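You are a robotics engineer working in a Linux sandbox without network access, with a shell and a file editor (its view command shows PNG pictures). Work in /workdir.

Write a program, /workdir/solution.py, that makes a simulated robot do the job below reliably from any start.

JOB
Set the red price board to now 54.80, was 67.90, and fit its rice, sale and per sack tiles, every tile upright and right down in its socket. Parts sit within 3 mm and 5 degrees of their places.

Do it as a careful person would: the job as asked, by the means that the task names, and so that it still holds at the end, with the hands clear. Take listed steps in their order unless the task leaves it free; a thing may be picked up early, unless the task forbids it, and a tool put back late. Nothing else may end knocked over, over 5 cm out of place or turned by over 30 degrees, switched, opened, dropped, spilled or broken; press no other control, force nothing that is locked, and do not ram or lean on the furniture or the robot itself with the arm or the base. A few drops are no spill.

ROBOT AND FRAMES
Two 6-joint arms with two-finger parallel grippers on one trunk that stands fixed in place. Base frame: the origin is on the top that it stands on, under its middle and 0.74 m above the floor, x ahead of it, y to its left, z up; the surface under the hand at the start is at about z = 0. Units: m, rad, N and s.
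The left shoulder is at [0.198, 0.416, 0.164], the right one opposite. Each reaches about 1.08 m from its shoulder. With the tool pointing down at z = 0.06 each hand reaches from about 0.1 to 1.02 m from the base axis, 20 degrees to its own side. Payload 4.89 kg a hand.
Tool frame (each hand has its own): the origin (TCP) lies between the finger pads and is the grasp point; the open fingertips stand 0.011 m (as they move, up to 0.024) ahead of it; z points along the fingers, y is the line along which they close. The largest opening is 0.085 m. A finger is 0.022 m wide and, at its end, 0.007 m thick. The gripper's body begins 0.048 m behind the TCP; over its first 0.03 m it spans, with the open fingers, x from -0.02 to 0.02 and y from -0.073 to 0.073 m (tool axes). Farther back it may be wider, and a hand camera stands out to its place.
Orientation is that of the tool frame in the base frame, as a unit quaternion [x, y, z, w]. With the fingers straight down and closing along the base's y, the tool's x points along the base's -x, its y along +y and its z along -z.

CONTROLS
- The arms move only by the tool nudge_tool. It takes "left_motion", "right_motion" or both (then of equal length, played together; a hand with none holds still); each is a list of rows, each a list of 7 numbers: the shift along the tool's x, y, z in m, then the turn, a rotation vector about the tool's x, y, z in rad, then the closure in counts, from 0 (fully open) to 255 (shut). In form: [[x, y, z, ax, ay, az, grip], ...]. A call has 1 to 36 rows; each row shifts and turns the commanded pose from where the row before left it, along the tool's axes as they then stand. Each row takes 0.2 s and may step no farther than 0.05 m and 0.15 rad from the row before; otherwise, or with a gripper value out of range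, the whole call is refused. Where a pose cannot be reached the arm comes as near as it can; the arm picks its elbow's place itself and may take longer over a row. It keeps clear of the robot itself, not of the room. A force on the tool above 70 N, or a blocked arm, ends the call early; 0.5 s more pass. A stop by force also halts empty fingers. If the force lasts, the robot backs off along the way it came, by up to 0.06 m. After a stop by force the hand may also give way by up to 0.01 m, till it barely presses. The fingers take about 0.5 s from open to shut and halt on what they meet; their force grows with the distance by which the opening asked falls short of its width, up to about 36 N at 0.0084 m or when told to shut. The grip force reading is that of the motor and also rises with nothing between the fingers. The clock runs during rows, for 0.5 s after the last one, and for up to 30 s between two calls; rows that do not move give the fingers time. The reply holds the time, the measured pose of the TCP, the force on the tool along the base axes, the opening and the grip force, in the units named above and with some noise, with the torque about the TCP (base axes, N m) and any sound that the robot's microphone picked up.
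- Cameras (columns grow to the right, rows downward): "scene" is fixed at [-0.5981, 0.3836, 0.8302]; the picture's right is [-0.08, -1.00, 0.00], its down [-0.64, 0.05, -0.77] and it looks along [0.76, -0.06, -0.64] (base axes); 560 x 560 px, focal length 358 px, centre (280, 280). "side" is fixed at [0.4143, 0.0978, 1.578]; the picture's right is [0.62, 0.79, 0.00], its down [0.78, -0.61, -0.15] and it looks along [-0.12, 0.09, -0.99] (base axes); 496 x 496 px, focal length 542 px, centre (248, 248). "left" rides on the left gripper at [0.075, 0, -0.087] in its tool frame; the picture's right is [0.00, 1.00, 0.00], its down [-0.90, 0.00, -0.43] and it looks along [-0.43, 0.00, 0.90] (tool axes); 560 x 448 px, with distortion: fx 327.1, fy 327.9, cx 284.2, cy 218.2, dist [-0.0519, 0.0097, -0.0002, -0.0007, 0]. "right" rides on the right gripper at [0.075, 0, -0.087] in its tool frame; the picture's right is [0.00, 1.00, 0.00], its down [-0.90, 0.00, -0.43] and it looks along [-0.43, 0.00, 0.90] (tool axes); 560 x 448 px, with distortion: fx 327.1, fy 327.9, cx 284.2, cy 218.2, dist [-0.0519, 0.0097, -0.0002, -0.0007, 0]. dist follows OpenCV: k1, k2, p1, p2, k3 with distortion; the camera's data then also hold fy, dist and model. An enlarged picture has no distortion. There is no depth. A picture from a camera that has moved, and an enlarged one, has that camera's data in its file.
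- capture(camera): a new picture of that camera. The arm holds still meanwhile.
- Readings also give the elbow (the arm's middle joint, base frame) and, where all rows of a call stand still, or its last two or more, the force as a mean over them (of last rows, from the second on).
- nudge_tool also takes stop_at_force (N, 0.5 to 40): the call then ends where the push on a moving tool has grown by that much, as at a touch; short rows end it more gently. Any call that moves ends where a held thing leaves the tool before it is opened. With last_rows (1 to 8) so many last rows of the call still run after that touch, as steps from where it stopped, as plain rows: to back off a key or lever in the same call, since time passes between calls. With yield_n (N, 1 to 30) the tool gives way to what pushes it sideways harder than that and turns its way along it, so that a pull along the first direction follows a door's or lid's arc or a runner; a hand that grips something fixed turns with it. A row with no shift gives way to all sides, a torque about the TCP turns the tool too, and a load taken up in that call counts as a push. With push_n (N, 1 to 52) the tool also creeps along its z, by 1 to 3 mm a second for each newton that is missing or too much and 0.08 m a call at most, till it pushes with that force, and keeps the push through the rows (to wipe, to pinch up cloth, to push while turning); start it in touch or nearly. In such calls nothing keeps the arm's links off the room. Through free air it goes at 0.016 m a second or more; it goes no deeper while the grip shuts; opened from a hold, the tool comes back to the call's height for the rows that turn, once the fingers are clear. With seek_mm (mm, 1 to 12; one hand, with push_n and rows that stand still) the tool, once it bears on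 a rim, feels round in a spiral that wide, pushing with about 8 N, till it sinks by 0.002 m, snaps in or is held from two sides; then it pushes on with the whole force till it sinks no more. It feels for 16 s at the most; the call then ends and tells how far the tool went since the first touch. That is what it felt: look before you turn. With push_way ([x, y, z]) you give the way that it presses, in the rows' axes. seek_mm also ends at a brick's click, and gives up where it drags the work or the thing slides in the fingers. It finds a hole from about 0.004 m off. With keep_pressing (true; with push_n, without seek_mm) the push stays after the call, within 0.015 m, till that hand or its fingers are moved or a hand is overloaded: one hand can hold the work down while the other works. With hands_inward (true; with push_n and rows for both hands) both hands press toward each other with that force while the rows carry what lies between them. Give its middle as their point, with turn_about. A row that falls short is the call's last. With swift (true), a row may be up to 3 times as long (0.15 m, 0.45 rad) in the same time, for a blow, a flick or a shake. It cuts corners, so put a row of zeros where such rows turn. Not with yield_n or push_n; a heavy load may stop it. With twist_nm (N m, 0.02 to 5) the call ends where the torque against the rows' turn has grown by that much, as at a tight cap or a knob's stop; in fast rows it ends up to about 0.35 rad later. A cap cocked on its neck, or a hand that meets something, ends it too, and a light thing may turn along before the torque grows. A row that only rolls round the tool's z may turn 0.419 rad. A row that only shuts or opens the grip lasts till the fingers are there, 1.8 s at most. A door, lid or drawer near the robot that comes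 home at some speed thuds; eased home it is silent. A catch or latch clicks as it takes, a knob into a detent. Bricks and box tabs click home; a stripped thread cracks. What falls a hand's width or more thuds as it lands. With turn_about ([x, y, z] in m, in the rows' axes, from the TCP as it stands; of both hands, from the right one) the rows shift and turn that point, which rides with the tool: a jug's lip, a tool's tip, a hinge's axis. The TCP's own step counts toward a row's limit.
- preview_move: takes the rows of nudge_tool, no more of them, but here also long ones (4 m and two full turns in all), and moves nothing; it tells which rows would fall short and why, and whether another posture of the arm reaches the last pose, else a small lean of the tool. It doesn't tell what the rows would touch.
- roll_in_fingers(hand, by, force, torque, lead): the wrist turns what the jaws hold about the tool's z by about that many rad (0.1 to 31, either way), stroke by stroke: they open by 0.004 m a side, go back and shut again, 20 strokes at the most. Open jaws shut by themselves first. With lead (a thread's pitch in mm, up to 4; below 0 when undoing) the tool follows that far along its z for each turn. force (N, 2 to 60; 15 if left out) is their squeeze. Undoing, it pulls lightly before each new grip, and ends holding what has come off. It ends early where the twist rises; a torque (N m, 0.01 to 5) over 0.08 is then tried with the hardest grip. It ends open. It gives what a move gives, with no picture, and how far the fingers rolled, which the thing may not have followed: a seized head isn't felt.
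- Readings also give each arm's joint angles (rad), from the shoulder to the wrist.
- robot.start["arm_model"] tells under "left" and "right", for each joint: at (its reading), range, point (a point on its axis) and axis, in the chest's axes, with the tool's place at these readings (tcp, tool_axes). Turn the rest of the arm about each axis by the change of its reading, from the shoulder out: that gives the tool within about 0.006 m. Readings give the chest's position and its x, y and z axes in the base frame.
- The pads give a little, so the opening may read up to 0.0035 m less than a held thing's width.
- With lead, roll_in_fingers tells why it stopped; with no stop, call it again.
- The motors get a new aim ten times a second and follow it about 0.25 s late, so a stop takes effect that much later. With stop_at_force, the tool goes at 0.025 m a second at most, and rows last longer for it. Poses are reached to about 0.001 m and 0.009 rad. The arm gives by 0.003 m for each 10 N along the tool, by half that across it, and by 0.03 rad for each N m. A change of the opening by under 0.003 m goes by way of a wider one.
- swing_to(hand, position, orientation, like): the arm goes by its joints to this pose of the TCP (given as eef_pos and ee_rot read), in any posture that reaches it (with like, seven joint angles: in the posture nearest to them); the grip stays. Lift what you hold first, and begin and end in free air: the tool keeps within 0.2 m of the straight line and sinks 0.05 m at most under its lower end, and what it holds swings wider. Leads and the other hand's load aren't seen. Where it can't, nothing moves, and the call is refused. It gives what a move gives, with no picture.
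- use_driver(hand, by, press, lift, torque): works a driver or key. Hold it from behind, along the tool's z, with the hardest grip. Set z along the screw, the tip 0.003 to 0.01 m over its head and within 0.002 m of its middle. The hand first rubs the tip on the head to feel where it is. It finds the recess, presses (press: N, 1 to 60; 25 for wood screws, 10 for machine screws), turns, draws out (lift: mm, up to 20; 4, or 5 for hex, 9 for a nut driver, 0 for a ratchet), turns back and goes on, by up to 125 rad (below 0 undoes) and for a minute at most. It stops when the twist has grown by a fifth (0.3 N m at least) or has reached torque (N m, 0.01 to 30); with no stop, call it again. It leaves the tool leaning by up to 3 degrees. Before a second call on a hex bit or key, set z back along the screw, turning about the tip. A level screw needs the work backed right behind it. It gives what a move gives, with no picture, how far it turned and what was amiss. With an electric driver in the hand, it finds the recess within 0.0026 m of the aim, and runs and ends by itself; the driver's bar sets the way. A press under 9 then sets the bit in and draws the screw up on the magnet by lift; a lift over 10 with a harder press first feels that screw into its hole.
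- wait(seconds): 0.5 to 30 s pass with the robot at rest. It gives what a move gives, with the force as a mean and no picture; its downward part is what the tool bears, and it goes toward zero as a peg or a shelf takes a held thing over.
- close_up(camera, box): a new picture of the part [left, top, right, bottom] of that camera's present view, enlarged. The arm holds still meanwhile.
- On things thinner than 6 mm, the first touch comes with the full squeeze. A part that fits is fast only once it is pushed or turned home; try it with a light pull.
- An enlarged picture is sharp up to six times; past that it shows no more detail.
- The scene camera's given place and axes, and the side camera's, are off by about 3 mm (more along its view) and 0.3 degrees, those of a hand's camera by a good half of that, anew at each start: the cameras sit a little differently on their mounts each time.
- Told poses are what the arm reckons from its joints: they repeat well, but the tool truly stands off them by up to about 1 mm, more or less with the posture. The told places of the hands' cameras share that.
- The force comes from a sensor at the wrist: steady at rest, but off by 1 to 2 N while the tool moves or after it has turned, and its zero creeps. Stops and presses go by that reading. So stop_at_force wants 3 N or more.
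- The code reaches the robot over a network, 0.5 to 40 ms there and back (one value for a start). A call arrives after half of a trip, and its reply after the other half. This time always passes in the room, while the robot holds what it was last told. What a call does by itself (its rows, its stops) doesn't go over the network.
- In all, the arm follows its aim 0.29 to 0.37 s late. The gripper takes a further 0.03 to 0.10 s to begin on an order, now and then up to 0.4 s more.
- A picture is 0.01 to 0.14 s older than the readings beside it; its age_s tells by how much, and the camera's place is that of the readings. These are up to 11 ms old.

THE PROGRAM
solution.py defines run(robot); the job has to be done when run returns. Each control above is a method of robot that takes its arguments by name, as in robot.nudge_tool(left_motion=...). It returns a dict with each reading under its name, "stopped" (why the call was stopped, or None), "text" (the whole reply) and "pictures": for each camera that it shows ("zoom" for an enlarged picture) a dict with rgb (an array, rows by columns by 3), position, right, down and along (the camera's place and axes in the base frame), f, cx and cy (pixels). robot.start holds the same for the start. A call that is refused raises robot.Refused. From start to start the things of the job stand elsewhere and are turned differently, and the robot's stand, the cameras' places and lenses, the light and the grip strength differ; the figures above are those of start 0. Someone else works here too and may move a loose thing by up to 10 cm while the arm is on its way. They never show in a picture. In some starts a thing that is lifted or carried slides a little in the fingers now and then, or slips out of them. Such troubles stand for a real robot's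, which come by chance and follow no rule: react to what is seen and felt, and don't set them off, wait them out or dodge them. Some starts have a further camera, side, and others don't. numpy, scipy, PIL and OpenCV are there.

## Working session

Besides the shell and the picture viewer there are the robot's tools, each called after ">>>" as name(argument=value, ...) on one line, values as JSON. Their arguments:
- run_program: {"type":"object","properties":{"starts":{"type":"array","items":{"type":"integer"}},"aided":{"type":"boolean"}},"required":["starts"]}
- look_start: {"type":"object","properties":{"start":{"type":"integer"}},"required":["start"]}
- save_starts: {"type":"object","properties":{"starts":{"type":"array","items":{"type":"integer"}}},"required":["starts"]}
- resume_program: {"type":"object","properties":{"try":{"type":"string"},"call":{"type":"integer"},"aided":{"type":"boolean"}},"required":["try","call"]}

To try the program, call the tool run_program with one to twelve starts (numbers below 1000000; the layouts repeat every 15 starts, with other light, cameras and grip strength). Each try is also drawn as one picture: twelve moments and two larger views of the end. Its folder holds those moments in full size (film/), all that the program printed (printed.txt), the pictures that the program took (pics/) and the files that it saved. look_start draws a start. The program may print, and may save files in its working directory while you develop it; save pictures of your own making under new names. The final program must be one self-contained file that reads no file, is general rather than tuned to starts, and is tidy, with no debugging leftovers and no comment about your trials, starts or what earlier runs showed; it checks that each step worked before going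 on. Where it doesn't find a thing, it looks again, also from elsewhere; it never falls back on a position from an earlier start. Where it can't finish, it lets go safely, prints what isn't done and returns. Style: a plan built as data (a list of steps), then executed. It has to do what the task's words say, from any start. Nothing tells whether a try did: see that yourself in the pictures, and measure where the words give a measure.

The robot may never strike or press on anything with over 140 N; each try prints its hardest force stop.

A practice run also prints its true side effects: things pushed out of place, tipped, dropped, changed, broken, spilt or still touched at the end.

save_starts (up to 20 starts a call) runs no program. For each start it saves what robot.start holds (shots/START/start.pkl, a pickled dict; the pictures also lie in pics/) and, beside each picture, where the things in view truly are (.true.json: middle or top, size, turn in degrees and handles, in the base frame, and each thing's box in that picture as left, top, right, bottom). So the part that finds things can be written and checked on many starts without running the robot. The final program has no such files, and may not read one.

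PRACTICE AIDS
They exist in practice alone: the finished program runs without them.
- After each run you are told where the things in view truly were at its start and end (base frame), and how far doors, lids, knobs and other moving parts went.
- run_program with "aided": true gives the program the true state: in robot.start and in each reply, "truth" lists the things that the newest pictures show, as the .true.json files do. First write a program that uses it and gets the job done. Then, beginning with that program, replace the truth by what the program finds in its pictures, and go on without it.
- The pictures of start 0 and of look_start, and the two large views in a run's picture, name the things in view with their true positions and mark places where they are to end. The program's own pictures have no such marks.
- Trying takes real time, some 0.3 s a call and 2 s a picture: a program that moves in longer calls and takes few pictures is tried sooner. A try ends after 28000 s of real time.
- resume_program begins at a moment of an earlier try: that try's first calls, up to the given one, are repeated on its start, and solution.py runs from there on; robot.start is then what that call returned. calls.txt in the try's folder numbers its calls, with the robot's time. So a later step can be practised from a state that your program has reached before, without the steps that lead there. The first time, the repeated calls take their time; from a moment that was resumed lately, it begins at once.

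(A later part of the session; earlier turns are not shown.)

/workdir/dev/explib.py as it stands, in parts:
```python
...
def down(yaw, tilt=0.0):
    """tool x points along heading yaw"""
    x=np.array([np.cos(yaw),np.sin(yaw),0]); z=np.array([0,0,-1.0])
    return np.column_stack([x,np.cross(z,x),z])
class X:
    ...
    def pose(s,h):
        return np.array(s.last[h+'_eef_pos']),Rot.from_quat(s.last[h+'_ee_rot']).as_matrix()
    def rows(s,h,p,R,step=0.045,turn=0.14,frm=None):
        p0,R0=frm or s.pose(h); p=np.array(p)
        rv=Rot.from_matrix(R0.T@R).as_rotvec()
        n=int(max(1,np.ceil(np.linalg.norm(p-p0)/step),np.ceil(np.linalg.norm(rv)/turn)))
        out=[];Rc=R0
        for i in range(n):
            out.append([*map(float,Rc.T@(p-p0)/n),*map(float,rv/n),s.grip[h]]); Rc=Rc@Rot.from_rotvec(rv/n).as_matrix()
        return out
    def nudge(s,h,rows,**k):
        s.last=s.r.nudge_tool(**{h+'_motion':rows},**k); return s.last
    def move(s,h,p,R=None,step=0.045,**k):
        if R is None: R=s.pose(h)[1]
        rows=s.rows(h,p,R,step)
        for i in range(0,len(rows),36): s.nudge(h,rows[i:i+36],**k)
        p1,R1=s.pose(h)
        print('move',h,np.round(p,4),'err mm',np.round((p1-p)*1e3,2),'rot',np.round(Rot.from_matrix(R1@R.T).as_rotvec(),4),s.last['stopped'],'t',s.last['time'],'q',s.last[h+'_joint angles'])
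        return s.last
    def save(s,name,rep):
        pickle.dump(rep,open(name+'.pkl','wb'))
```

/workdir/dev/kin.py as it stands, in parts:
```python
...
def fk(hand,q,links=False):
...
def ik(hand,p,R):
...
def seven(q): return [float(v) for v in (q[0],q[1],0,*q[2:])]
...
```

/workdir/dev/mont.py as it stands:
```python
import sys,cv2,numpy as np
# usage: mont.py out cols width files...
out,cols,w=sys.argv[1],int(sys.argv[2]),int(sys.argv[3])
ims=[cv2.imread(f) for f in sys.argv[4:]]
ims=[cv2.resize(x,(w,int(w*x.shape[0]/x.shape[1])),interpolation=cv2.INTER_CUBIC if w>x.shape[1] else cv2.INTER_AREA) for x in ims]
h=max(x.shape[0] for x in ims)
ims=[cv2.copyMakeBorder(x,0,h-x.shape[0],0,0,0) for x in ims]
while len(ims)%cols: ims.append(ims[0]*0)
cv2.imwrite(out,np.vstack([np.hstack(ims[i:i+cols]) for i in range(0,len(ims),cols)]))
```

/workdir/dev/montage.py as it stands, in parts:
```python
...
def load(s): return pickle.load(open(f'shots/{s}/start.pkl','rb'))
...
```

View /workdir/view/a.png

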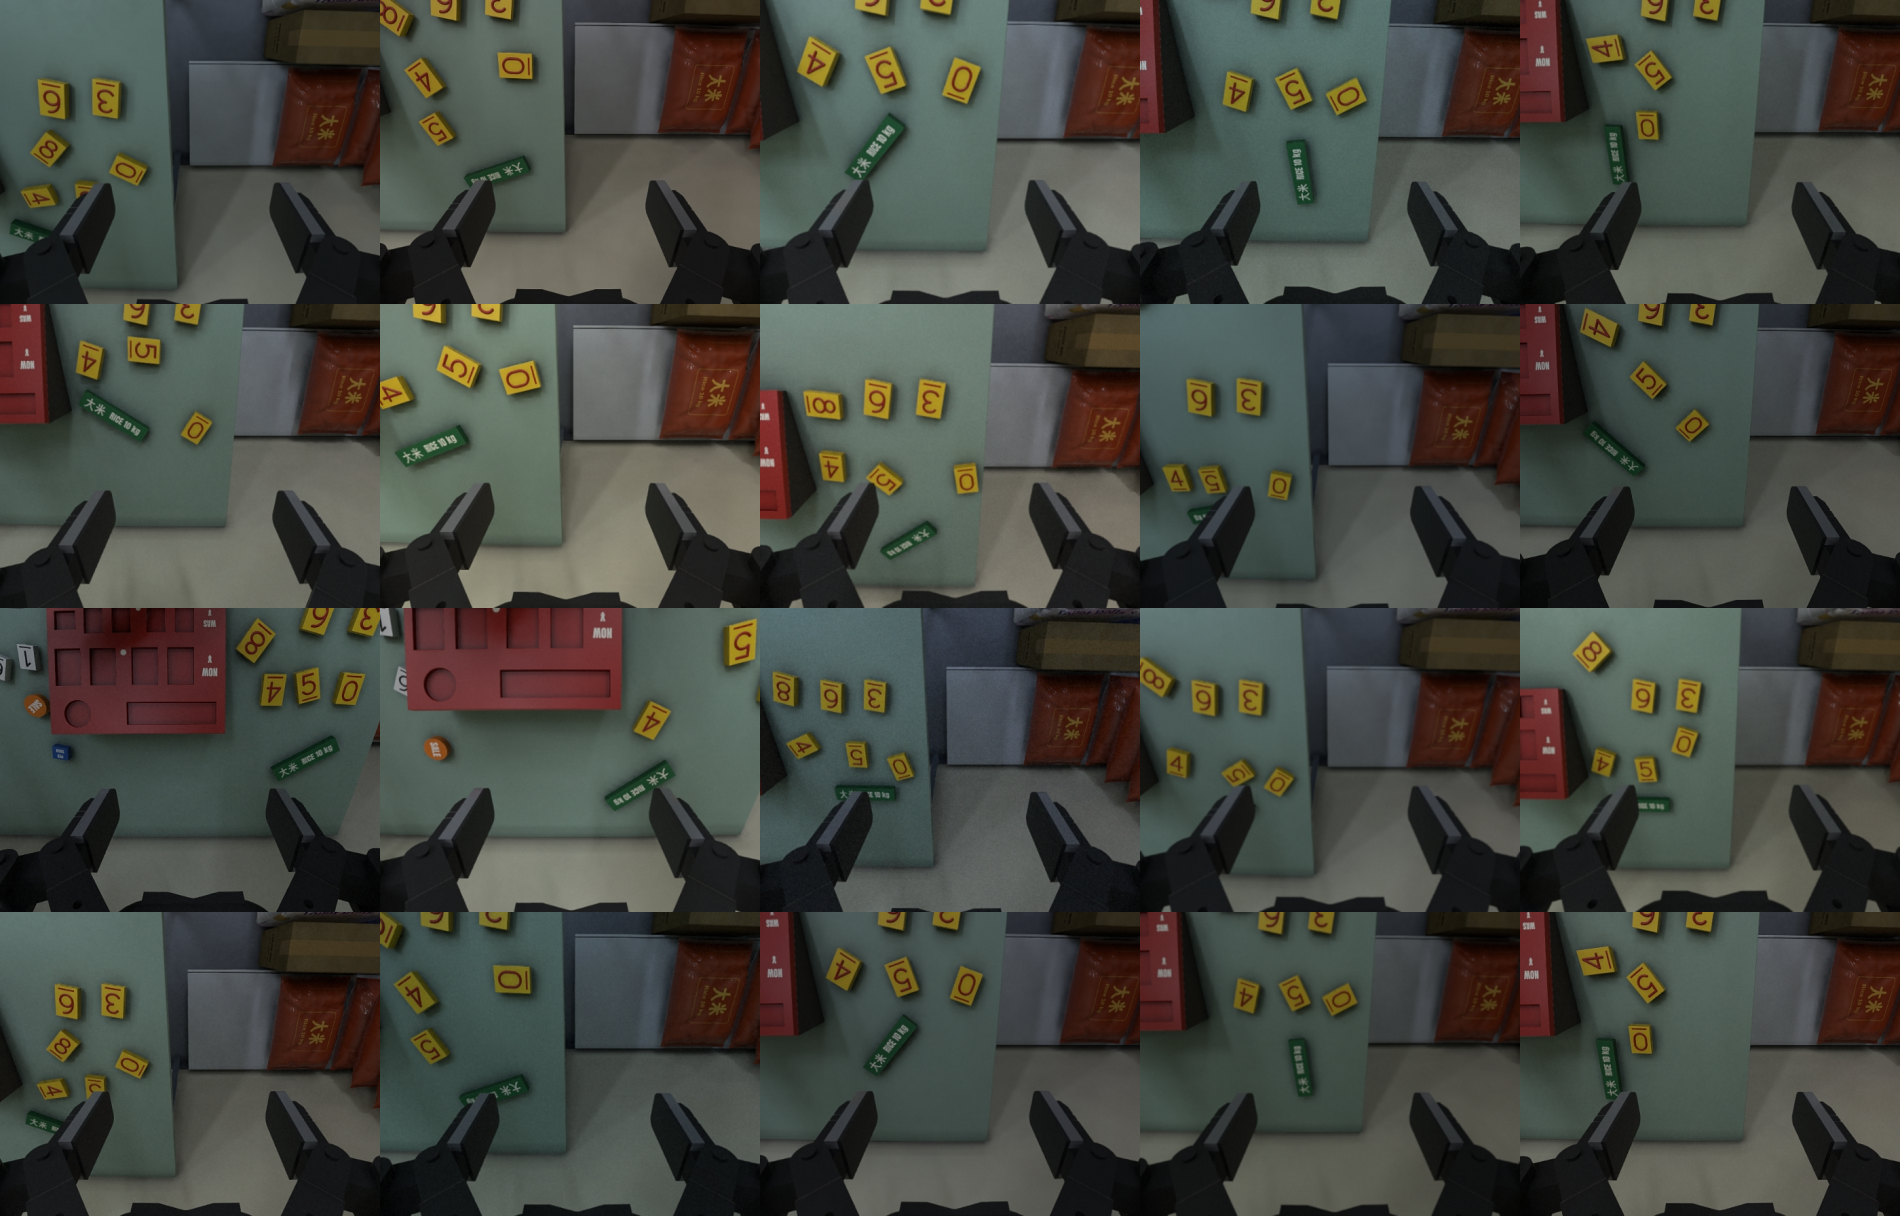

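```bash
cd /workdir; cat >> dev/explib.py <<'E'
import sys;sys.path.insert(0,'/workdir/dev')
from kin import *
def swing(x,h,q):
    p,R=fk(h,q)
    try:
        x.last=x.r.swing_to(hand=h,position=p.tolist(),orientation=Rot.from_matrix(R).as_quat().tolist(),like=seven(q)); print('swing',h,np.round(q,2),x.last[h+'_joint angles'],x.last['time'],x.last['stopped'])
    except x.r.Refused as e: print('refused',h,np.round(q,2),e)
def ry(a): return Rot.from_rotvec([0,np.radians(a),0]).as_matrix()
CAM=np.array([0.075,0,-0.087])
def look_pose(pt,yaw,pitch,dist,off=15):
    R=down(yaw)@ry(pitch); d=np.array([-np.sin(np.radians(off)),0,np.cos(np.radians(off))])
    return np.array(pt)-R@(CAM+dist*d),R
def zoom(x,h,pt,rad):
    p,R=x.pose(h);c=p+R@CAM;D=R.T@(np.array(pt)-c);z=D@[-.4306,0,.9025];u=D[1]/z*327+284;v=D@[-.9025,0,-.4306]/z*327+218;r=rad/z*327
    return x.r.close_up(camera=h,box=[float(max(0,u-r)),float(max(0,v-r)),float(min(560,u+r)),float(min(448,v+r))])
E
cat > dev/e3.py <<'E'
def run(robot):
    x=X(robot)
    T={t['name']:t for t in robot.start['truth'] if 'tile' in t['name']}
    for n,c,y in (('large three tile',[.21,.78,0],-100),('large six tile',[.21,.695,0],-102),('small one tile',[.275,.2,0],-98),('small two tile',[.275,.055,0],-65)): T[n]=dict(name=n,centre=c,yaw=y)
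    x.move('right',[0.4,-0.45,0.3],down(np.pi))
    out={}
    for n,t in sorted(T.items(),key=lambda kv:-np.arctan2(kv[1]['centre'][1]-.42,kv[1]['centre'][0]-.06)):
        c=np.array([*t['centre'][:2],0.016]);hd=np.arctan2(c[1]-.42,c[0]-.06)
        near=np.hypot(c[1]-.42,c[0]-.06)<0.3
        p,R=look_pose(c,hd+np.pi+(0.8 if near else 0),15,0.24)
        x.move('left',p,R); r=zoom(x,'left',c,0.085 if 'rice' in n else 0.04);out[n]=(t,r)
    x.save('tiles',out)
    V=[]
    for c,yaw,pitch,dist in (([.29,.4,.058],180,15,.36),([.30,.4,.058],180,0,.33),([.29,.4,.058],240,15,.33),([.29,.4,.058],300,0,.33),([.29,.4,.058],350,0,.3),([.29,.4,.058],270,0,.33),([.29,.4,.058],180,30,.33),([.29,.4,.058],120,15,.33),
        ([.25,.47,.045],180,25,.2),([.25,.4,.045],180,25,.2),([.25,.33,.045],180,25,.2),([.33,.33,.07],180,15,.2),([.33,.4,.07],180,15,.2),([.33,.47,.07],180,15,.2)):
        p,R=look_pose(c,np.radians(yaw),pitch,dist);x.move('left',p,R);x.last=robot.wait(seconds=0.5)
        V.append(zoom(x,'left',c,0.17 if dist>.25 else 0.07))
    x.save('board',V)
    # side view of tiles
    x.move('left',[0.5,0.4,0.2],down(np.pi))
    for n in ('round sale tile','large four tile'):
        c=np.array([*T[n]['centre'][:2],0.008]);p,R=look_pose(c,np.radians(100 if 'sale' in n else 270),-45,0.2,25)
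        x.move('left',[0.5,0.4,0.2],down(np.pi));x.move('left',p+[0,0,0.1],R);x.move('left',p,R);zoom(x,'left',c,0.035);x.move('left',p+[0,0,0.1],R)
    x.move('left',[0.5,0.4,0.2],down(np.pi))
    x.move('left',[0.5,0.42,0.04],down(np.pi))
    for g in (0,40,80,110,130,150,170,200,255):
        x.grip['left']=g;x.move('left',[0.5,0.42,0.03],down(np.pi));x.nudge('left',[[0]*6+[g]]*3)
        r=x.nudge('left',[[0,0,0.0007,0,0,0,g]]*36,stop_at_force=4);print('TOUCH',g,r['left_finger_gap'],r['left_eef_pos'],r['left_contact_force'],r['stopped'])
        r=x.last=robot.wait(seconds=0.5);print('TOUCH   ',r['left_eef_pos'],r['left_contact_force'],r['left_gripper_force'])
        x.move('left',[0.5,0.42,0.03],down(np.pi))
    x.move('left',[0.45,0.45,0.15],down(np.pi)@ry(30))
    def show(tag):
        p,R=x.pose('left');print('FINE',tag,((p-[0.45,0.45,0.15])*1e3).round(1),(Rot.from_matrix(R@(down(np.pi)@ry(30)).T).as_rotvec()*1e3).round(0),x.last['left_joint angles'],x.last['time'])
    for i in range(3): x.last=robot.wait(seconds=0.5);show('wait')
    for i in range(2): x.nudge('left',[[0]*6+[255]]);show('zero')
    for s in (1,1,1,1,1,-1,-1,-1,-1,-1): x.nudge('left',[[0,s*0.0003,0,0,0,0,255]]);show(s)
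    for i in range(4): x.move('left',[0.45,0.45,0.15],down(np.pi)@ry(30));show('corr')
E
cat dev/explib.py dev/e3.py > solution.py
```

```text
(no output)
```

>>> run_program(starts=[11], aided=true)

```text
start 11: the program ran to its end; ended at 193 s after 151 calls; force stops 1, the hardest at 82 N; side effects: none; picture: runs/005_start11/film.png
truly, at the start (base frame, m): large five tile middle [0.305, 0.733, 0.009], turned -75.0 degrees; large four tile middle [0.428, 0.612, 0.009], turned -113.0 degrees; large eight tile middle [0.218, 0.612, 0.009], turned -151.0 degrees; large zero tile middle [0.363, 0.813, 0.009], turned 94.0 degrees; small six tile middle [0.362, 0.209, 0.009], turned -120.0 degrees; small seven tile middle [0.147, 0.232, 0.009], turned 107.0 degrees; small nine tile middle [0.152, -0.048, 0.009], turned 172.0 degrees; small zero tile middle [0.26, 0.132, 0.009], turned -155.0 degrees; rice name tile middle [0.562, 0.608, 0.008], turned -52.0 degrees; per sack tile middle [0.375, 0.074, 0.008], turned -43.0 degrees; round sale tile middle [0.479, 0.23, 0.008], turned 0.0 degrees; price board middle [0.292, 0.4, 0.047], turned -90.0 degrees; long tongue middle [0.37, -0.045, 0.006], turned -90.0 degrees; short tongue middle [0.365, -0.13, 0.006], turned -90.0 degrees; small two tile middle [0.275, 0.055, 0.009], turned -65.0 degrees; clamp knob middle [0.22, -0.09, 0.014], turned -90.0 degrees
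truly, at the end (base frame, m): large five tile middle [0.305, 0.733, 0.009], turned -75.0 degrees; large four tile middle [0.428, 0.612, 0.009], turned -113.0 degrees; large eight tile middle [0.218, 0.612, 0.009], turned -151.0 degrees; large zero tile middle [0.363, 0.813, 0.009], turned 94.0 degrees; small six tile middle [0.362, 0.209, 0.009], turned -120.0 degrees; small seven tile middle [0.147, 0.232, 0.009], turned 107.0 degrees; small nine tile middle [0.152, -0.048, 0.009], turned 172.0 degrees; small zero tile middle [0.26, 0.132, 0.009], turned -155.0 degrees; rice name tile middle [0.562, 0.608, 0.008], turned -52.0 degrees; per sack tile middle [0.375, 0.074, 0.008], turned -43.0 degrees; round sale tile middle [0.479, 0.23, 0.008], turned 0.0 degrees; price board middle [0.293, 0.401, 0.047], turned -91.0 degrees; slipper stand base middle [0.325, -0.31, 0.013], turned -90.0 degrees; stand post middle [0.455, -0.311, 0.009], turned -180.0 degrees; small one tile middle [0.275, 0.2, 0.009], turned -98.0 degrees; large six tile middle [0.21, 0.695, 0.009], turned -102.0 degrees
rr mm [-0.7  1.1  0.4] rot [-0.0048 -0.006   0.0054] None t 175.6 q [-0.33, 0.129, 0.0, 1.911, 1.543, 1.726, -0.286]
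FINE wait [-0.6  1.2  0.6] [-3. -2.  5.] [-0.328, 0.133, 0.0, 1.908, 1.538, 1.728, -0.284] 176.6
FINE wait [-0.6  1.2  0.6] [-3. -2.  5.] [-0.328, 0.133, 0.0, 1.908, 1.538, 1.728, -0.284] 177.6
FINE wait [-0.6  1.2  0.6] [-3. -2.  5.] [-0.328, 0.133, 0.0, 1.908, 1.539, 1.728, -0.284] 178.6
FINE zero [-0.6  1.2  0.6] [-3. -2.  5.] [-0.328, 0.133, 0.0, 1.908, 1.539, 1.728, -0.284] 179.6
FINE zero [-0.6  1.2  0.6] [-3. -2.  5.] [-0.328, 0.133, 0.0, 1.908, 1.539, 1.728, -0.284] 180.5
FINE 1 [-0.6  1.2  0.6] [-3. -2.  5.] [-0.328, 0.133, 0.0, 1.908, 1.539, 1.728, -0.284] 181.4
FINE 1 [-0.6  1.2  0.6] [-3. -2.  5.] [-0.328, 0.133, 0.0, 1.908, 1.539, 1.728, -0.284] 182.3
FINE 1 [-0.6  1.2  0.6] [-3. -2.  5.] [-0.328, 0.133, 0.0, 1.908, 1.539, 1.728, -0.284] 183.2
FINE 1 [-0.4  2.3  0.3] [-3. -2.  5.] [-0.332, 0.133, 0.0, 1.908, 1.539, 1.728, -0.286] 184.2
FINE 1 [-0.3  2.2  0.3] [-3. -2.  5.] [-0.33, 0.133, 0.0, 1.908, 1.539, 1.728, -0.286] 185.1
FINE -1 [-0.3  2.2  0.3] [-3. -2.  5.] [-0.33, 0.133, 0.0, 1.908, 1.539, 1.728, -0.286] 186.0
FINE -1 [-0.3  2.2  0.3] [-3. -2.  5.] [-0.33, 0.133, 0.0, 1.908, 1.539, 1.728, -0.286] 186.9
FINE -1 [-0.4  1.1  0.5] [-3. -2.  5.] [-0.328, 0.133, 0.0, 1.908, 1.539, 1.728, -0.284] 187.9
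FINE -1 [-0.4  1.1  0.5] [-3. -2.  5.] [-0.328, 0.133, 0.0, 1.908, 1.539, 1.728, -0.284] 188.8
FINE -1 [-0.4  1.1  0.5] [-3. -2.  5.] [-0.328, 0.133, 0.0, 1.908, 1.539, 1.728, -0.284] 189.7
move left [0.45 0.45 0.15] err mm [ 0.2 -0.4 -0.3] rot [-0.0028 -0.0016  0.0049] None t 190.6 q [-0.325, 0.134, 0.0, 1.906, 1.539, 1.726, -0.281]
FINE corr [ 0.2 -0.4 -0.3] [-3. -2.  5.] [-0.325, 0.134, 0.0, 1.906, 1.539, 1.726, -0.281] 190.6
move left [0.45 0.45 0.15] err mm [ 0.3 -0.3 -0.2] rot [ 0.0053  0.0003 -0.0035] None t 191.6 q [-0.319, 0.134, 0.0, 1.908, 1.543, 1.735, -0.279]
FINE corr [ 0.3 -0.3 -0.2] [ 5.  0. -3.] [-0.319, 0.134, 0.0, 1.908, 1.543, 1.735, -0.279] 191.6
move left [0.45 0.45 0.15] err mm [0.4 0.7 0.7] rot [-0.003  -0.0016 -0.0033] None t 192.5 q [-0.326, 0.134, 0.0, 1.906, 1.539, 1.73, -0.29]
FINE corr [0.4 0.7 0.7] [-3. -2. -3.] [-0.326, 0.134, 0.0, 1.906, 1.539, 1.73, -0.29] 192.5
move left [0.45 0.45 0.15] err mm [-0.5 -0.1  0. ] rot [0.0035 0.0047 0.0053] None t 193.4 q [-0.323, 0.138, 0.0, 1.904, 1.536, 1.733, -0.276]
FINE corr [-0.5 -0.1  0. ] [3. 5. 5.] [-0.323, 0.138, 0.0, 1.904, 1.536, 1.733, -0.276] 193.4
```

```bash
cd /workdir; grep -v "None t" runs/005_start11/printed.txt | grep -v FINE | cut -c1-260; awk '/^move/' runs/005_start11/printed.txt | sed -n 2,32p | cut -c10-75; ls runs/005_start11/pics/*zoom.png | wc -l; python3 dev/mont.py view/a.png 5 380 $(ls runs/005_start11/pics/*zoom.png | sed -n '1,15p;30,31p')
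```

```text
move left [0.6088 0.6255 0.1526] err mm [-17.06  -1.21  -1.25] rot [-0.0053  0.0104  0.001 ] stopped in row 4 (left hand): the arm was blocked (hand on something outside); the commanded pose is now the measured one t 17.1 q [-0.579, 0.387, 0.0, 1.566, 1.686, 1
move left [0.428  0.5386 0.0679] err mm [ 0.    1.19 36.58] rot [0.0279 0.0422 0.0052] stopped in row 3 (left hand): the force on the tool passed its limit at 82 N (the readings are from after the stop); the commanded pose is now the measured one t 90.3 q [-0.
TOUCH 0 0.0853 [0.5006, 0.4204, 0.0106] [-0.4, 0.3, -0.5] stopped in row 32 (left hand): the force on the tool changed by as much as was asked; the commanded pose now lies on the row's line, as far along as the tool got
TOUCH    [0.5006, 0.4204, 0.0106] [-0.6, 0.3, -0.7] 0.4
TOUCH 40 0.0724 [0.5008, 0.4203, 0.0155] [0.8, -0.2, 1.0] stopped in row 25 (left hand): the force on the tool changed by as much as was asked; the commanded pose now lies on the row's line, as far along as the tool got
TOUCH    [0.5008, 0.4203, 0.0155] [0.9, 0.1, 0.8] 0.1
TOUCH 80 0.0583 [0.4997, 0.4193, 0.0191] [-0.3, 0.1, 0.8] stopped in row 20 (left hand): the force on the tool changed by as much as was asked; the commanded pose now lies on the row's line, as far along as the tool got
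TOUCH    [0.4997, 0.4192, 0.0191] [-0.3, 0.1, 1.0] 0.1
TOUCH 110 0.0482 [0.5009, 0.4204, 0.0209] [0.4, -0.5, 1.1] stopped in row 14 (left hand): the force on the tool changed by as much as was asked; the commanded pose now lies on the row's line, as far along as the tool got
TOUCH    [0.5009, 0.4204, 0.0209] [0.3, -0.5, 0.9] 0.1
TOUCH 130 0.041 [0.5002, 0.4203, 0.0222] [-0.1, -0.1, 0.7] stopped in row 15 (left hand): the force on the tool changed by as much as was asked; the commanded pose now lies on the row's line, as far along as the tool got
TOUCH    [0.5002, 0.4203, 0.0222] [0.1, -0.2, 0.4] 0.0
TOUCH 150 0.0353 [0.4997, 0.4202, 0.0229] [-0.4, 0.2, -0.4] stopped in row 13 (left hand): the force on the tool changed by as much as was asked; the commanded pose now lies on the row's line, as far along as the tool got
TOUCH    [0.4997, 0.4202, 0.0229] [-0.7, 0.3, -0.5] 0.0
TOUCH 170 0.0284 [0.5004, 0.421, 0.0235] [-0.6, -0.7, 1.2] stopped in row 13 (left hand): the force on the tool changed by as much as was asked; the commanded pose now lies on the row's line, as far along as the tool got
TOUCH    [0.5004, 0.421, 0.0235] [-0.8, -0.8, 1.1] 0.0
TOUCH 200 0.0184 [0.4999, 0.4196, 0.024] [-0.4, 0.0, 0.4] stopped in row 13 (left hand): the force on the tool changed by as much as was asked; the commanded pose now lies on the row's line, as far along as the tool got
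TOUCH    [0.4999, 0.4196, 0.024] [-0.4, 0.1, 0.4] 0.1
TOUCH 255 0.0 [0.5001, 0.4196, 0.0237] [0.8, 0.6, 1.0] stopped in row 13 (left hand): the force on the tool changed by as much as was asked; the commanded pose now lies on the row's line, as far along as the tool got
TOUCH    [0.5001, 0.4196, 0.0237] [1.1, 0.7, 0.4] 29.2
 [0.2292 0.8261 0.1526] err mm [-0.9   0.11  0.05] rot [-0.0046 -0
 [0.2339 0.7388 0.1526] err mm [0.29 0.07 0.05] rot [ 0.0068 -0.00
 [0.3935 0.8525 0.1526] err mm [ 0.32 -0.64 -1.15] rot [-0.0016  0
 [0.3358 0.7723 0.1526] err mm [-0.47  0.28 -0.75] rot [ 0.0024  0
 [0.2124 0.6616 0.1526] err mm [0.75 0.08 0.35] rot [-0.0021 -0.00
 [0.4723 0.6351 0.1526] err mm [-0.06 -0.09  0.15] rot [ 0.002   0
 [0.6088 0.6255 0.1526] err mm [-17.06  -1.21  -1.25] rot [-0.0053
 [0.5245 0.2094 0.1526] err mm [0.53 0.12 0.05] rot [0.0003 0.0049
 [0.4029 0.1804 0.1526] err mm [-0.33  0.69  0.05] rot [ 0.0004 -0
 [0.3099 0.1643 0.1526] err mm [ 0.3   0.21 -0.05] rot [0.0003 0.0
 [0.4086 0.0371 0.1526] err mm [-0.51 -0.88  0.55] rot [-0.0018 -0
 [0.2885 0.091  0.1526] err mm [0.62 0.21 0.05] rot [-0.0031 -0.00
 [0.3003 0.012  0.1526] err mm [-1.04  0.42 -0.65] rot [ 0.0065  0
 [0.1941 0.2155 0.1526] err mm [ 0.29 -0.77 -0.65] rot [-0.0057  0
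 [ 0.1616 -0.097   0.1526] err mm [-0.43  0.79 -0.25] rot [ 0.0048
 [0.3399 0.4    0.3146] err mm [ 1.27 -0.9  -2.25] rot [-0.0079  0
 [0.2896 0.4    0.2898] err mm [ 0.21  0.5  -0.26] rot [ 0.002 -0.
 [0.315  0.4432 0.2846] err mm [ 0.74 -0.24  0.05] rot [ 0.0015  0
 [0.2952 0.391  0.2898] err mm [-0.31  0.62  0.14] rot [-0.0017  0
 [0.2926 0.3995 0.2608] err mm [ 0.19 -0.14  0.22] rot [0.0023 0.0
 [0.29   0.3896 0.2898] err mm [-0.5   0.51 -0.86] rot [-0.     -0
 [0.3969 0.4    0.2639] err mm [ 0.24 -0.5  -0.01] rot [-0.0024  0
 [0.315  0.3568 0.2846] err mm [ 0.14 -0.26  0.35] rot [ 0.0018 -0
 [0.3159 0.47   0.1314] err mm [-0.53  0.8   0.18] rot [-0.0009  0
 [0.3159 0.4    0.1314] err mm [ 0.57  0.1  -0.12] rot [0.0048 0.0
 [0.3159 0.33   0.1314] err mm [-0.33  0.5  -0.12] rot [0.0043 0.0
 [0.3799 0.33   0.1666] err mm [ 0.17 -0.7   0.15] rot [-0.0005  0
 [0.3799 0.4    0.1666] err mm [ 0.27  0.   -0.25] rot [-0.0034  0
 [0.3799 0.47   0.1666] err mm [0.27 0.3  0.35] rot [-0.0037 -0.00
 [0.5 0.4 0.2] err mm [-0.7 -0.8  0.7] rot [ 0.004 -0.    -0.006] 
 [0.5 0.4 0.2] err mm [0.2 0.4 0.6] rot [ 0.002 -0.006 -0.004] Non
31
```

View /workdir/view/a.png

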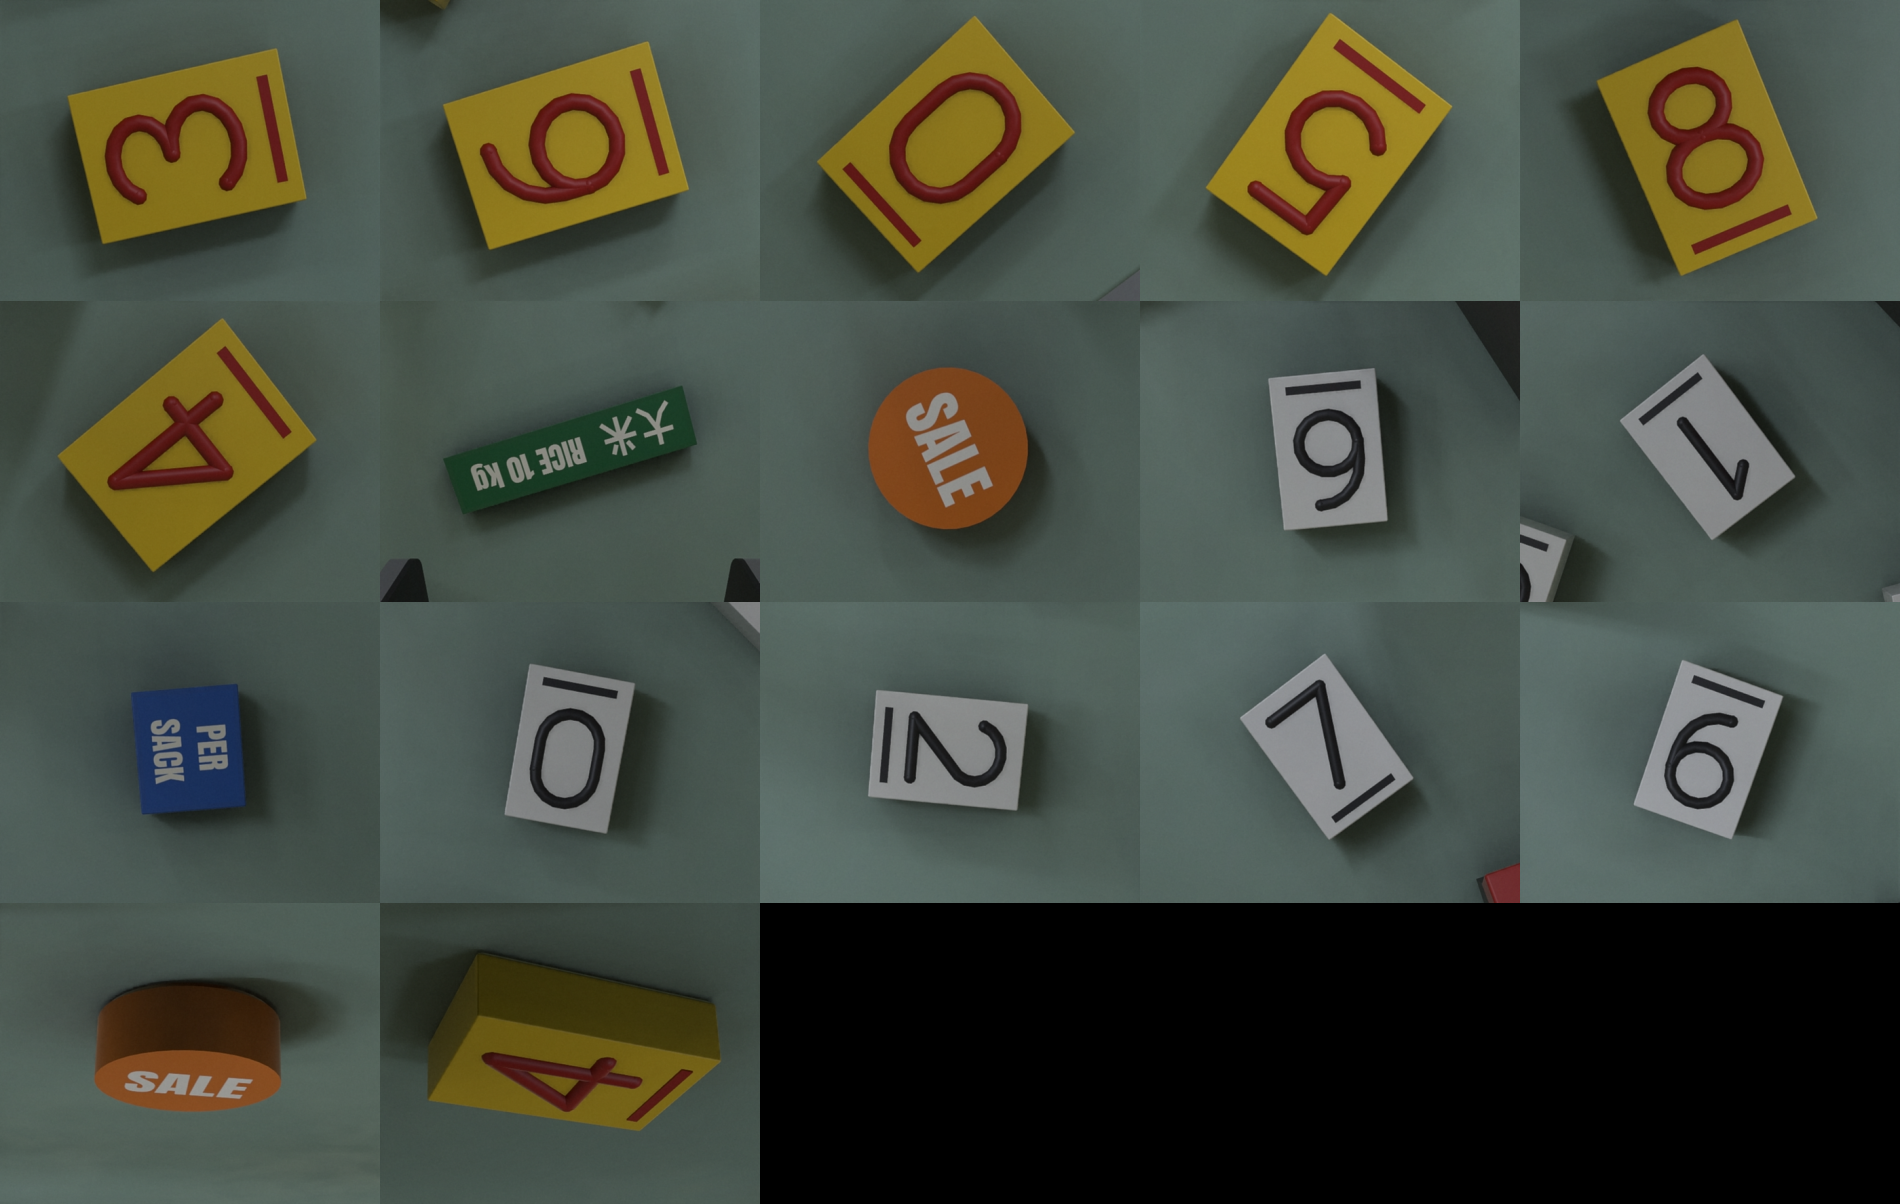

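```bash
cd /workdir; cat > dev/e4.py <<'E'
def run(robot):
    x=X(robot);log=[]
    cp,cR=x.pose('left');cp=cp.copy()
    def go(p,R,tag,hold=1,**k):
        nonlocal cp,cR
        x.nudge('left',x.rows('left',p,R,frm=(cp,cR))+[[0]*7]*hold,**k);cp,cR=np.array(p),R
        log.append((tag,cp,cR,*x.pose('left'),x.last['left_joint angles'],x.last['time']))
    P=np.array([0.42,0.6,0.2]);R=down(np.pi)@ry(15)
    go(P,R,'first',4)
    for ax in range(3):
        for s in list(range(0,14))+list(range(14,-1,-1)): go(P+np.eye(3)[ax]*s*0.0002,R,f'p{ax}')
    for ax in (0,2):
        for s in list(range(0,12))+list(range(12,-1,-1)): go(P,Rot.from_rotvec(np.eye(3)[ax]*s*0.002).as_matrix()@R,f'r{ax}')
    for s in list(range(0,14)): go(P+np.eye(3)[1]*s*0.0002,R,f'stop',stop_at_force=10)
    for s in list(range(0,14)): go(P+np.eye(3)[1]*s*0.0002,R,f'yield',yield_n=10)
    rng=np.random.default_rng(0)
    for i in range(60): go(P+rng.uniform(-.01,.01,3),Rot.from_rotvec(rng.uniform(-.05,.05,3)).as_matrix()@R,'rand',3)
    for i in range(6):
        go(P+rng.uniform(-.01,.01,3),Rot.from_rotvec(rng.uniform(-.05,.05,3)).as_matrix()@R,'rand',3);go(P,R,'back',3)
    x.save('log',log)
E
cat dev/explib.py dev/e4.py > solution.py; python3 -c "
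import cv2,glob,numpy as np
f=sorted(glob.glob('runs/005_start11/pics/*zoom.png'))
a=cv2.imread(f[30])[50:200,100:540];b=cv2.imread(f[29])[90:240,60:500]
cv2.imwrite('view/a.png',cv2.convertScaleAbs(cv2.resize(np.vstack([a,b]),None,fx=2.5,fy=2.5,interpolation=cv2.INTER_CUBIC),alpha=2.5))"
```

```text
(no output)
```

>>> run_program(starts=[11], aided=true)

```text
start 11: the program ran to its end; ended at 297 s after 238 calls; force stops 0; side effects: none; picture: runs/006_start11/film.png
truly, at the start (base frame, m): large five tile middle [0.305, 0.733, 0.009], turned -75.0 degrees; large four tile middle [0.428, 0.612, 0.009], turned -113.0 degrees; large eight tile middle [0.218, 0.612, 0.009], turned -151.0 degrees; large zero tile middle [0.363, 0.813, 0.009], turned 94.0 degrees; small six tile middle [0.362, 0.209, 0.009], turned -120.0 degrees; small seven tile middle [0.147, 0.232, 0.009], turned 107.0 degrees; small nine tile middle [0.152, -0.048, 0.009], turned 172.0 degrees; small zero tile middle [0.26, 0.132, 0.009], turned -155.0 degrees; rice name tile middle [0.562, 0.608, 0.008], turned -52.0 degrees; per sack tile middle [0.375, 0.074, 0.008], turned -43.0 degrees; round sale tile middle [0.479, 0.23, 0.008], turned 0.0 degrees; price board middle [0.292, 0.4, 0.047], turned -90.0 degrees; long tongue middle [0.37, -0.045, 0.006], turned -90.0 degrees; short tongue middle [0.365, -0.13, 0.006], turned -90.0 degrees; small two tile middle [0.275, 0.055, 0.009], turned -65.0 degrees; clamp knob middle [0.22, -0.09, 0.014], turned -90.0 degrees
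truly, at the end (base frame, m): large five tile middle [0.305, 0.733, 0.009], turned -75.0 degrees; large four tile middle [0.428, 0.612, 0.009], turned -113.0 degrees; large eight tile middle [0.218, 0.612, 0.009], turned -151.0 degrees; large zero tile middle [0.363, 0.813, 0.009], turned 94.0 degrees; small six tile middle [0.362, 0.209, 0.009], turned -120.0 degrees; small seven tile middle [0.147, 0.232, 0.009], turned 107.0 degrees; small nine tile middle [0.152, -0.048, 0.009], turned 172.0 degrees; small zero tile middle [0.26, 0.132, 0.009], turned -155.0 degrees; rice name tile middle [0.562, 0.608, 0.008], turned -52.0 degrees; per sack tile middle [0.375, 0.074, 0.008], turned -43.0 degrees; round sale tile middle [0.479, 0.23, 0.008], turned 0.0 degrees; price board middle [0.292, 0.4, 0.047], turned -90.0 degrees; large six tile middle [0.21, 0.695, 0.009], turned -102.0 degrees; long tongue middle [0.37, -0.045, 0.006], turned -90.0 degrees; short tongue middle [0.365, -0.13, 0.006], turned -90.0 degrees; large three tile middle [0.21, 0.78, 0.009], turned -100.0 degrees
```

View /workdir/view/a.png

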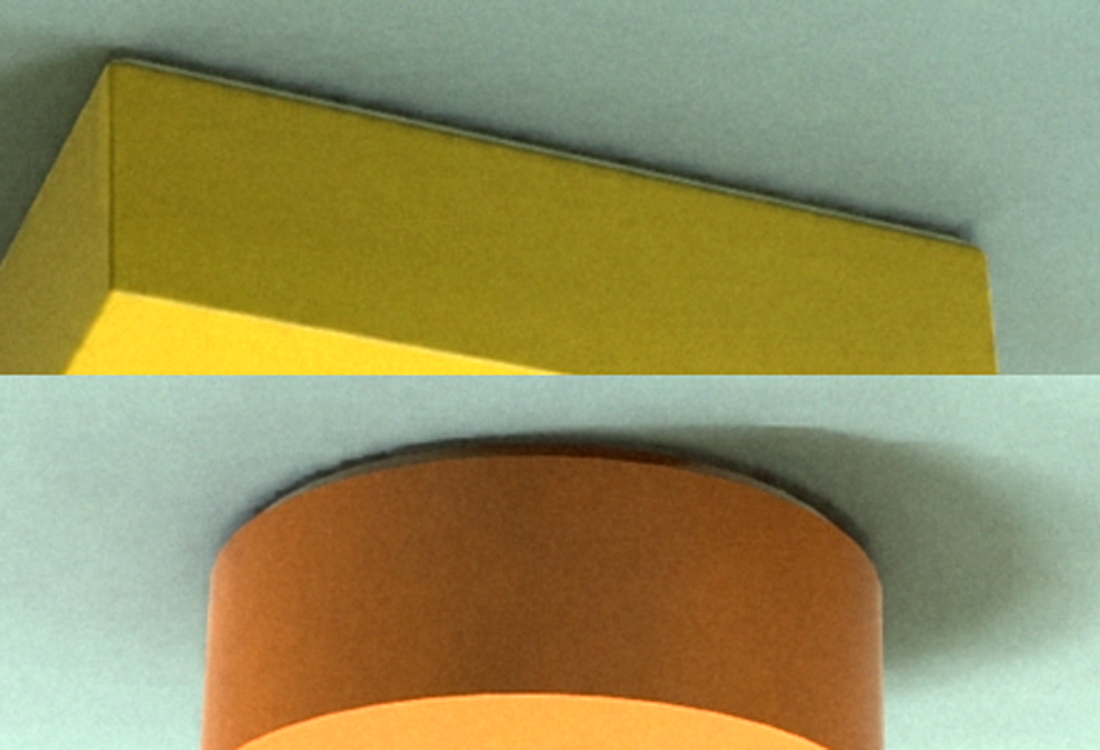

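```bash
cd /workdir; cat > /tmp/r.py <<'E'
import pickle,numpy as np
from scipy.spatial.transform import Rotation as Rot
np.set_printoptions(linewidth=220,suppress=True,precision=1)
L=pickle.load(open('runs/006_start11/log.pkl','rb'))
P,R=L[0][1:3]
for tag in ('p0','p1','p2','stop','yield'):
    l=[a for a in L if a[0]==tag];ax=int(tag[1]) if tag[0]=='p' else 1
    print(tag,np.array([(a[3]-P)[ax]*1e3 for a in l]))
for tag in ('r0','r2'):
    l=[a for a in L if a[0]==tag]
    print(tag,np.array([Rot.from_matrix(a[4]@R.T).as_rotvec()*1e3 for a in l]).T.round(0));print(np.array([(a[3]-P)*1e3 for a in l]).T)
l=[a for a in L if a[0]=='rand']
e=np.array([(a[3]-a[1])*1e3 for a in l]);r=np.array([Rot.from_matrix(a[4]@a[2].T).as_rotvec()*1e3 for a in l])
np.set_printoptions(precision=2)
print(e.mean(0),e.std(0),e.min(0),e.max(0));print(r.mean(0),r.std(0),r.min(0),r.max(0))
for ax in range(3): print(np.sort([round(a[3][ax]*1e3,1) for a in l])[:30])
for a in L:
    if a[0]=='back': print((a[3]-a[1])*1e3,Rot.from_matrix(a[4]@a[2].T).as_rotvec()*1e3)
E
python3 /tmp/r.py
```

```text
p0 [-0.6 -0.6  0.2  0.1  0.1  1.1  1.   1.   1.1  2.1  2.1  2.1  2.1  2.1  2.9  2.9  2.9  2.9  1.8  1.8  1.8  1.8  0.9  0.9  0.9  0.9  0.9  0.2  0.2]
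p1 [-0.1 -0.1 -0.1  1.   0.9  0.9  0.9  0.9  2.1  2.   2.   2.   2.   2.9  2.9  2.9  2.9  1.9  2.   2.   2.   2.   0.7  0.8  0.8  0.8  0.8 -0.1 -0.1]
p2 [-0.2 -0.2  0.7  0.7  0.7  0.7  1.4  1.4  1.4  1.4  2.5  2.5  2.5  2.5  3.4  3.3  2.4  2.4  2.4  2.4  2.4  1.4  1.4  1.4  1.4  1.4  0.5  0.5  0.5]
stop [0.1 0.1 0.1 0.1 1.  1.  1.  1.  1.  2.1 2.1 2.1 2.1 2.1]
yield [0.1 0.1 0.1 0.1 1.2 1.1 1.1 1.1 1.1 2.3 2.2 2.2 2.2 2.2]
r0 [[-2. -2.  6.  6.  6.  6.  6. 15. 15. 15. 15. 26. 26. 26. 26. 14. 14. 14. 14.  6.  6.  6.  6.  6. -2.]
 [-1. -1.  1. -1. -1. -1. -1.  1.  1.  1.  1. -1. -1. -1. -1.  1.  1.  1.  1. -1. -1. -1. -1. -1. -1.]
 [ 2.  2.  1.  1.  1.  1.  1.  4.  4.  4.  4.  1.  1.  1.  1.  2.  2.  2.  2.  1.  1.  1.  1.  1.  2.]]
[[-0.5 -0.5 -0.5 -0.5 -0.5 -0.5 -0.5 -0.5 -0.5 -0.5 -0.5 -0.4 -0.4 -0.4 -0.4 -0.5 -0.4 -0.5 -0.4 -0.4 -0.4 -0.5 -0.5 -0.5 -0.4]
 [ 0.   0.  -0.1 -0.1 -0.1 -0.1 -0.1 -0.2 -0.2 -0.2 -0.2 -0.4 -0.3 -0.3 -0.3 -0.2 -0.2 -0.2 -0.2  0.  -0.1 -0.1 -0.1 -0.1  0. ]
 [ 0.5  0.5  0.5  0.5  0.5  0.5  0.5  0.5  0.5  0.4  0.5  0.4  0.4  0.4  0.4  0.4  0.4  0.4  0.4  0.4  0.4  0.4  0.4  0.4  0.4]]
r2 [[-2. -2. -2. -2. -1. -1. -1. -1. -1. -1. -1. -1. -1. -1. -1. -1. -1. -1. -1. -1. -1. -1. -2. -2. -2.]
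 [-1. -1. -1. -1. -1. -1. -1. -1. -1. -1. -1. -1. -1. -1. -1. -1. -1. -1. -1. -1. -1. -1. -1. -1. -1.]
 [ 2.  2.  2.  2. 10. 10. 10. 10. 10. 20. 20. 20. 20. 20. 20. 20. 20. 20. 10. 10. 10. 10.  2.  2.  2.]]
[[-0.5 -0.4 -0.5 -0.5 -0.4 -0.5 -0.4 -0.4 -0.5 -0.4 -0.5 -0.4 -0.5 -0.4 -0.4 -0.4 -0.4 -0.4 -0.4 -0.4 -0.4 -0.4 -0.4 -0.4 -0.4]
 [ 0.   0.   0.   0.   0.   0.   0.1  0.1  0.   0.1  0.1  0.1  0.1  0.1  0.1  0.1  0.1  0.1  0.1  0.1  0.1  0.1  0.1  0.1  0.1]
 [ 0.4  0.4  0.4  0.4  0.3  0.4  0.4  0.4  0.4  0.3  0.3  0.3  0.3  0.3  0.3  0.3  0.3  0.3  0.3  0.3  0.3  0.3  0.3  0.3  0.3]]
[ 0.06 -0.1  -0.15] [0.29 0.25 0.33] [-0.67 -0.5  -1.13] [1.02 0.54 0.59]
[0.52 0.1  0.18] [2.31 2.24 2.38] [-4.73 -4.64 -3.84] [5.92 4.65 5.31]
[410.2 410.8 411.4 411.5 411.7 413.  413.  413.5 413.7 413.9 414.4 414.8 415.9 416.6 416.8 417.6 417.8 417.8 417.9 418.1 418.2 418.5 419.1 419.4 419.7 419.8 420.8 420.9 421.5 421.5]
[590.8 591.3 591.8 591.9 592.9 593.3 593.7 593.8 594.1 594.2 594.9 595.6 596.1 596.2 596.3 596.4 596.8 597.4 597.5 597.6 597.7 598.1 598.2 598.2 598.5 598.9 598.9 599.  599.1 599.7]
[189.8 190.1 190.3 190.6 190.7 191.  191.1 191.2 191.4 191.9 192.  192.5 192.5 192.6 192.7 193.3 193.9 194.5 195.2 195.2 195.7 196.7 197.  197.7 197.7 198.  199.4 199.5 199.6 199.9]
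[ 0.5  0.5 -0.4] [-0.52 -1.19 -3.96]
[ 0.4 -0.6  0.2] [-2.5  -3.17 -3.7 ]
[ 0.2  0.1 -0.2] [ 1.72  1.06 -2.24]
[ 0.3  0.2 -0.5] [ 1.72  1.06 -2.24]
[ 0.6 -0.1 -0.6] [ 1.72  1.06 -2.24]
[ 0.5  0.  -0.7] [-1.46 -1.19  4.22]
```

```bash
cd /workdir; cat > dev/e5.py <<'E'
def run(robot):
    x=X(robot);res=[];rng=np.random.default_rng(1);h='left'
    x.grip={'left':110,'right':0}
    x.move('right',[0.4,-0.55,0.3],down(np.pi))
    def probe(p,R,tag):
        p0,R0=x.pose(h);sol=[q for q in ik(h,p,R) if q[4]>0][:1]
        if not sol: return 0
        row=[*map(float,R0.T@(p-p0)),*map(float,Rot.from_matrix(R0.T@R).as_rotvec()),110]
        r=robot.preview_move(left_motion=[row]);res.append((tag,p,R,sol[0],r['text']));return 1
    for home,(a0,a1) in (([0.3,0.75,0.2],(30,110)),([0.45,0.42,0.2],(-40,40)),([0.3,0.15,0.2],(-125,-30))):
        x.move('left',home,down(np.pi));n=0
        while n<500:
            a=np.radians(rng.uniform(a0,a1));d=rng.uniform(0.09,0.3);p=np.array([.06+d*np.cos(a),.42+d*np.sin(a),rng.choice([0.03,0.03,0.06,rng.uniform(0.03,0.3)])])
            b=a+rng.normal(0,1.0);t=np.radians(rng.uniform(0,50))
            R=Rot.from_rotvec(t*np.array([-np.sin(b),np.cos(b),0])).as_matrix()@down(rng.uniform(0,2*np.pi))
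            n+=probe(p,R,'base')
    x.move('left',[0.3,0.05,0.2],down(np.pi));n=0
    while n<900:
        p=np.array([rng.uniform(-.1,.25),rng.uniform(-.15,.22),rng.choice([0.03,0.03,rng.uniform(0.03,0.4)])]);b=rng.uniform(0,6.28);t=np.radians(rng.uniform(0,40))
        n+=probe(p,Rot.from_rotvec(t*np.array([-np.sin(b),np.cos(b),0])).as_matrix()@down(rng.uniform(0,2*np.pi)),'pole')
    x.save('res',res)
    x.move('left',[0.45,0.42,0.2],down(np.pi));x.move('left',[0.3,0.75,0.2],down(np.pi));x.move('left',[0.1,0.75,0.15],down(1.5*np.pi))
    c=robot.start['pictures']['scene']
    def zs(pt,rad,name):
        D=np.array(pt)-c['position'];z=D@c['along'];u=D@c['right']/z*c['f']+c['cx'];v=D@c['down']/z*c['f']+c['cy'];r=rad/z*c['f']
        x.save(name,robot.close_up(camera='scene',box=[max(0,u-r),max(0,v-r),min(560,u+r),min(560,v+r)]))
    zs([0.1,0.75,0.25],0.14,'g1');x.move('left',[0.1,0.75,0.15],down(1.1*np.pi));zs([0.1,0.75,0.25],0.14,'g2');zs([0,0,0.05],0.14,'pole');robot.capture(camera='scene')
E
cat dev/explib.py dev/e5.py > solution.py
```

```text
(no output)
```

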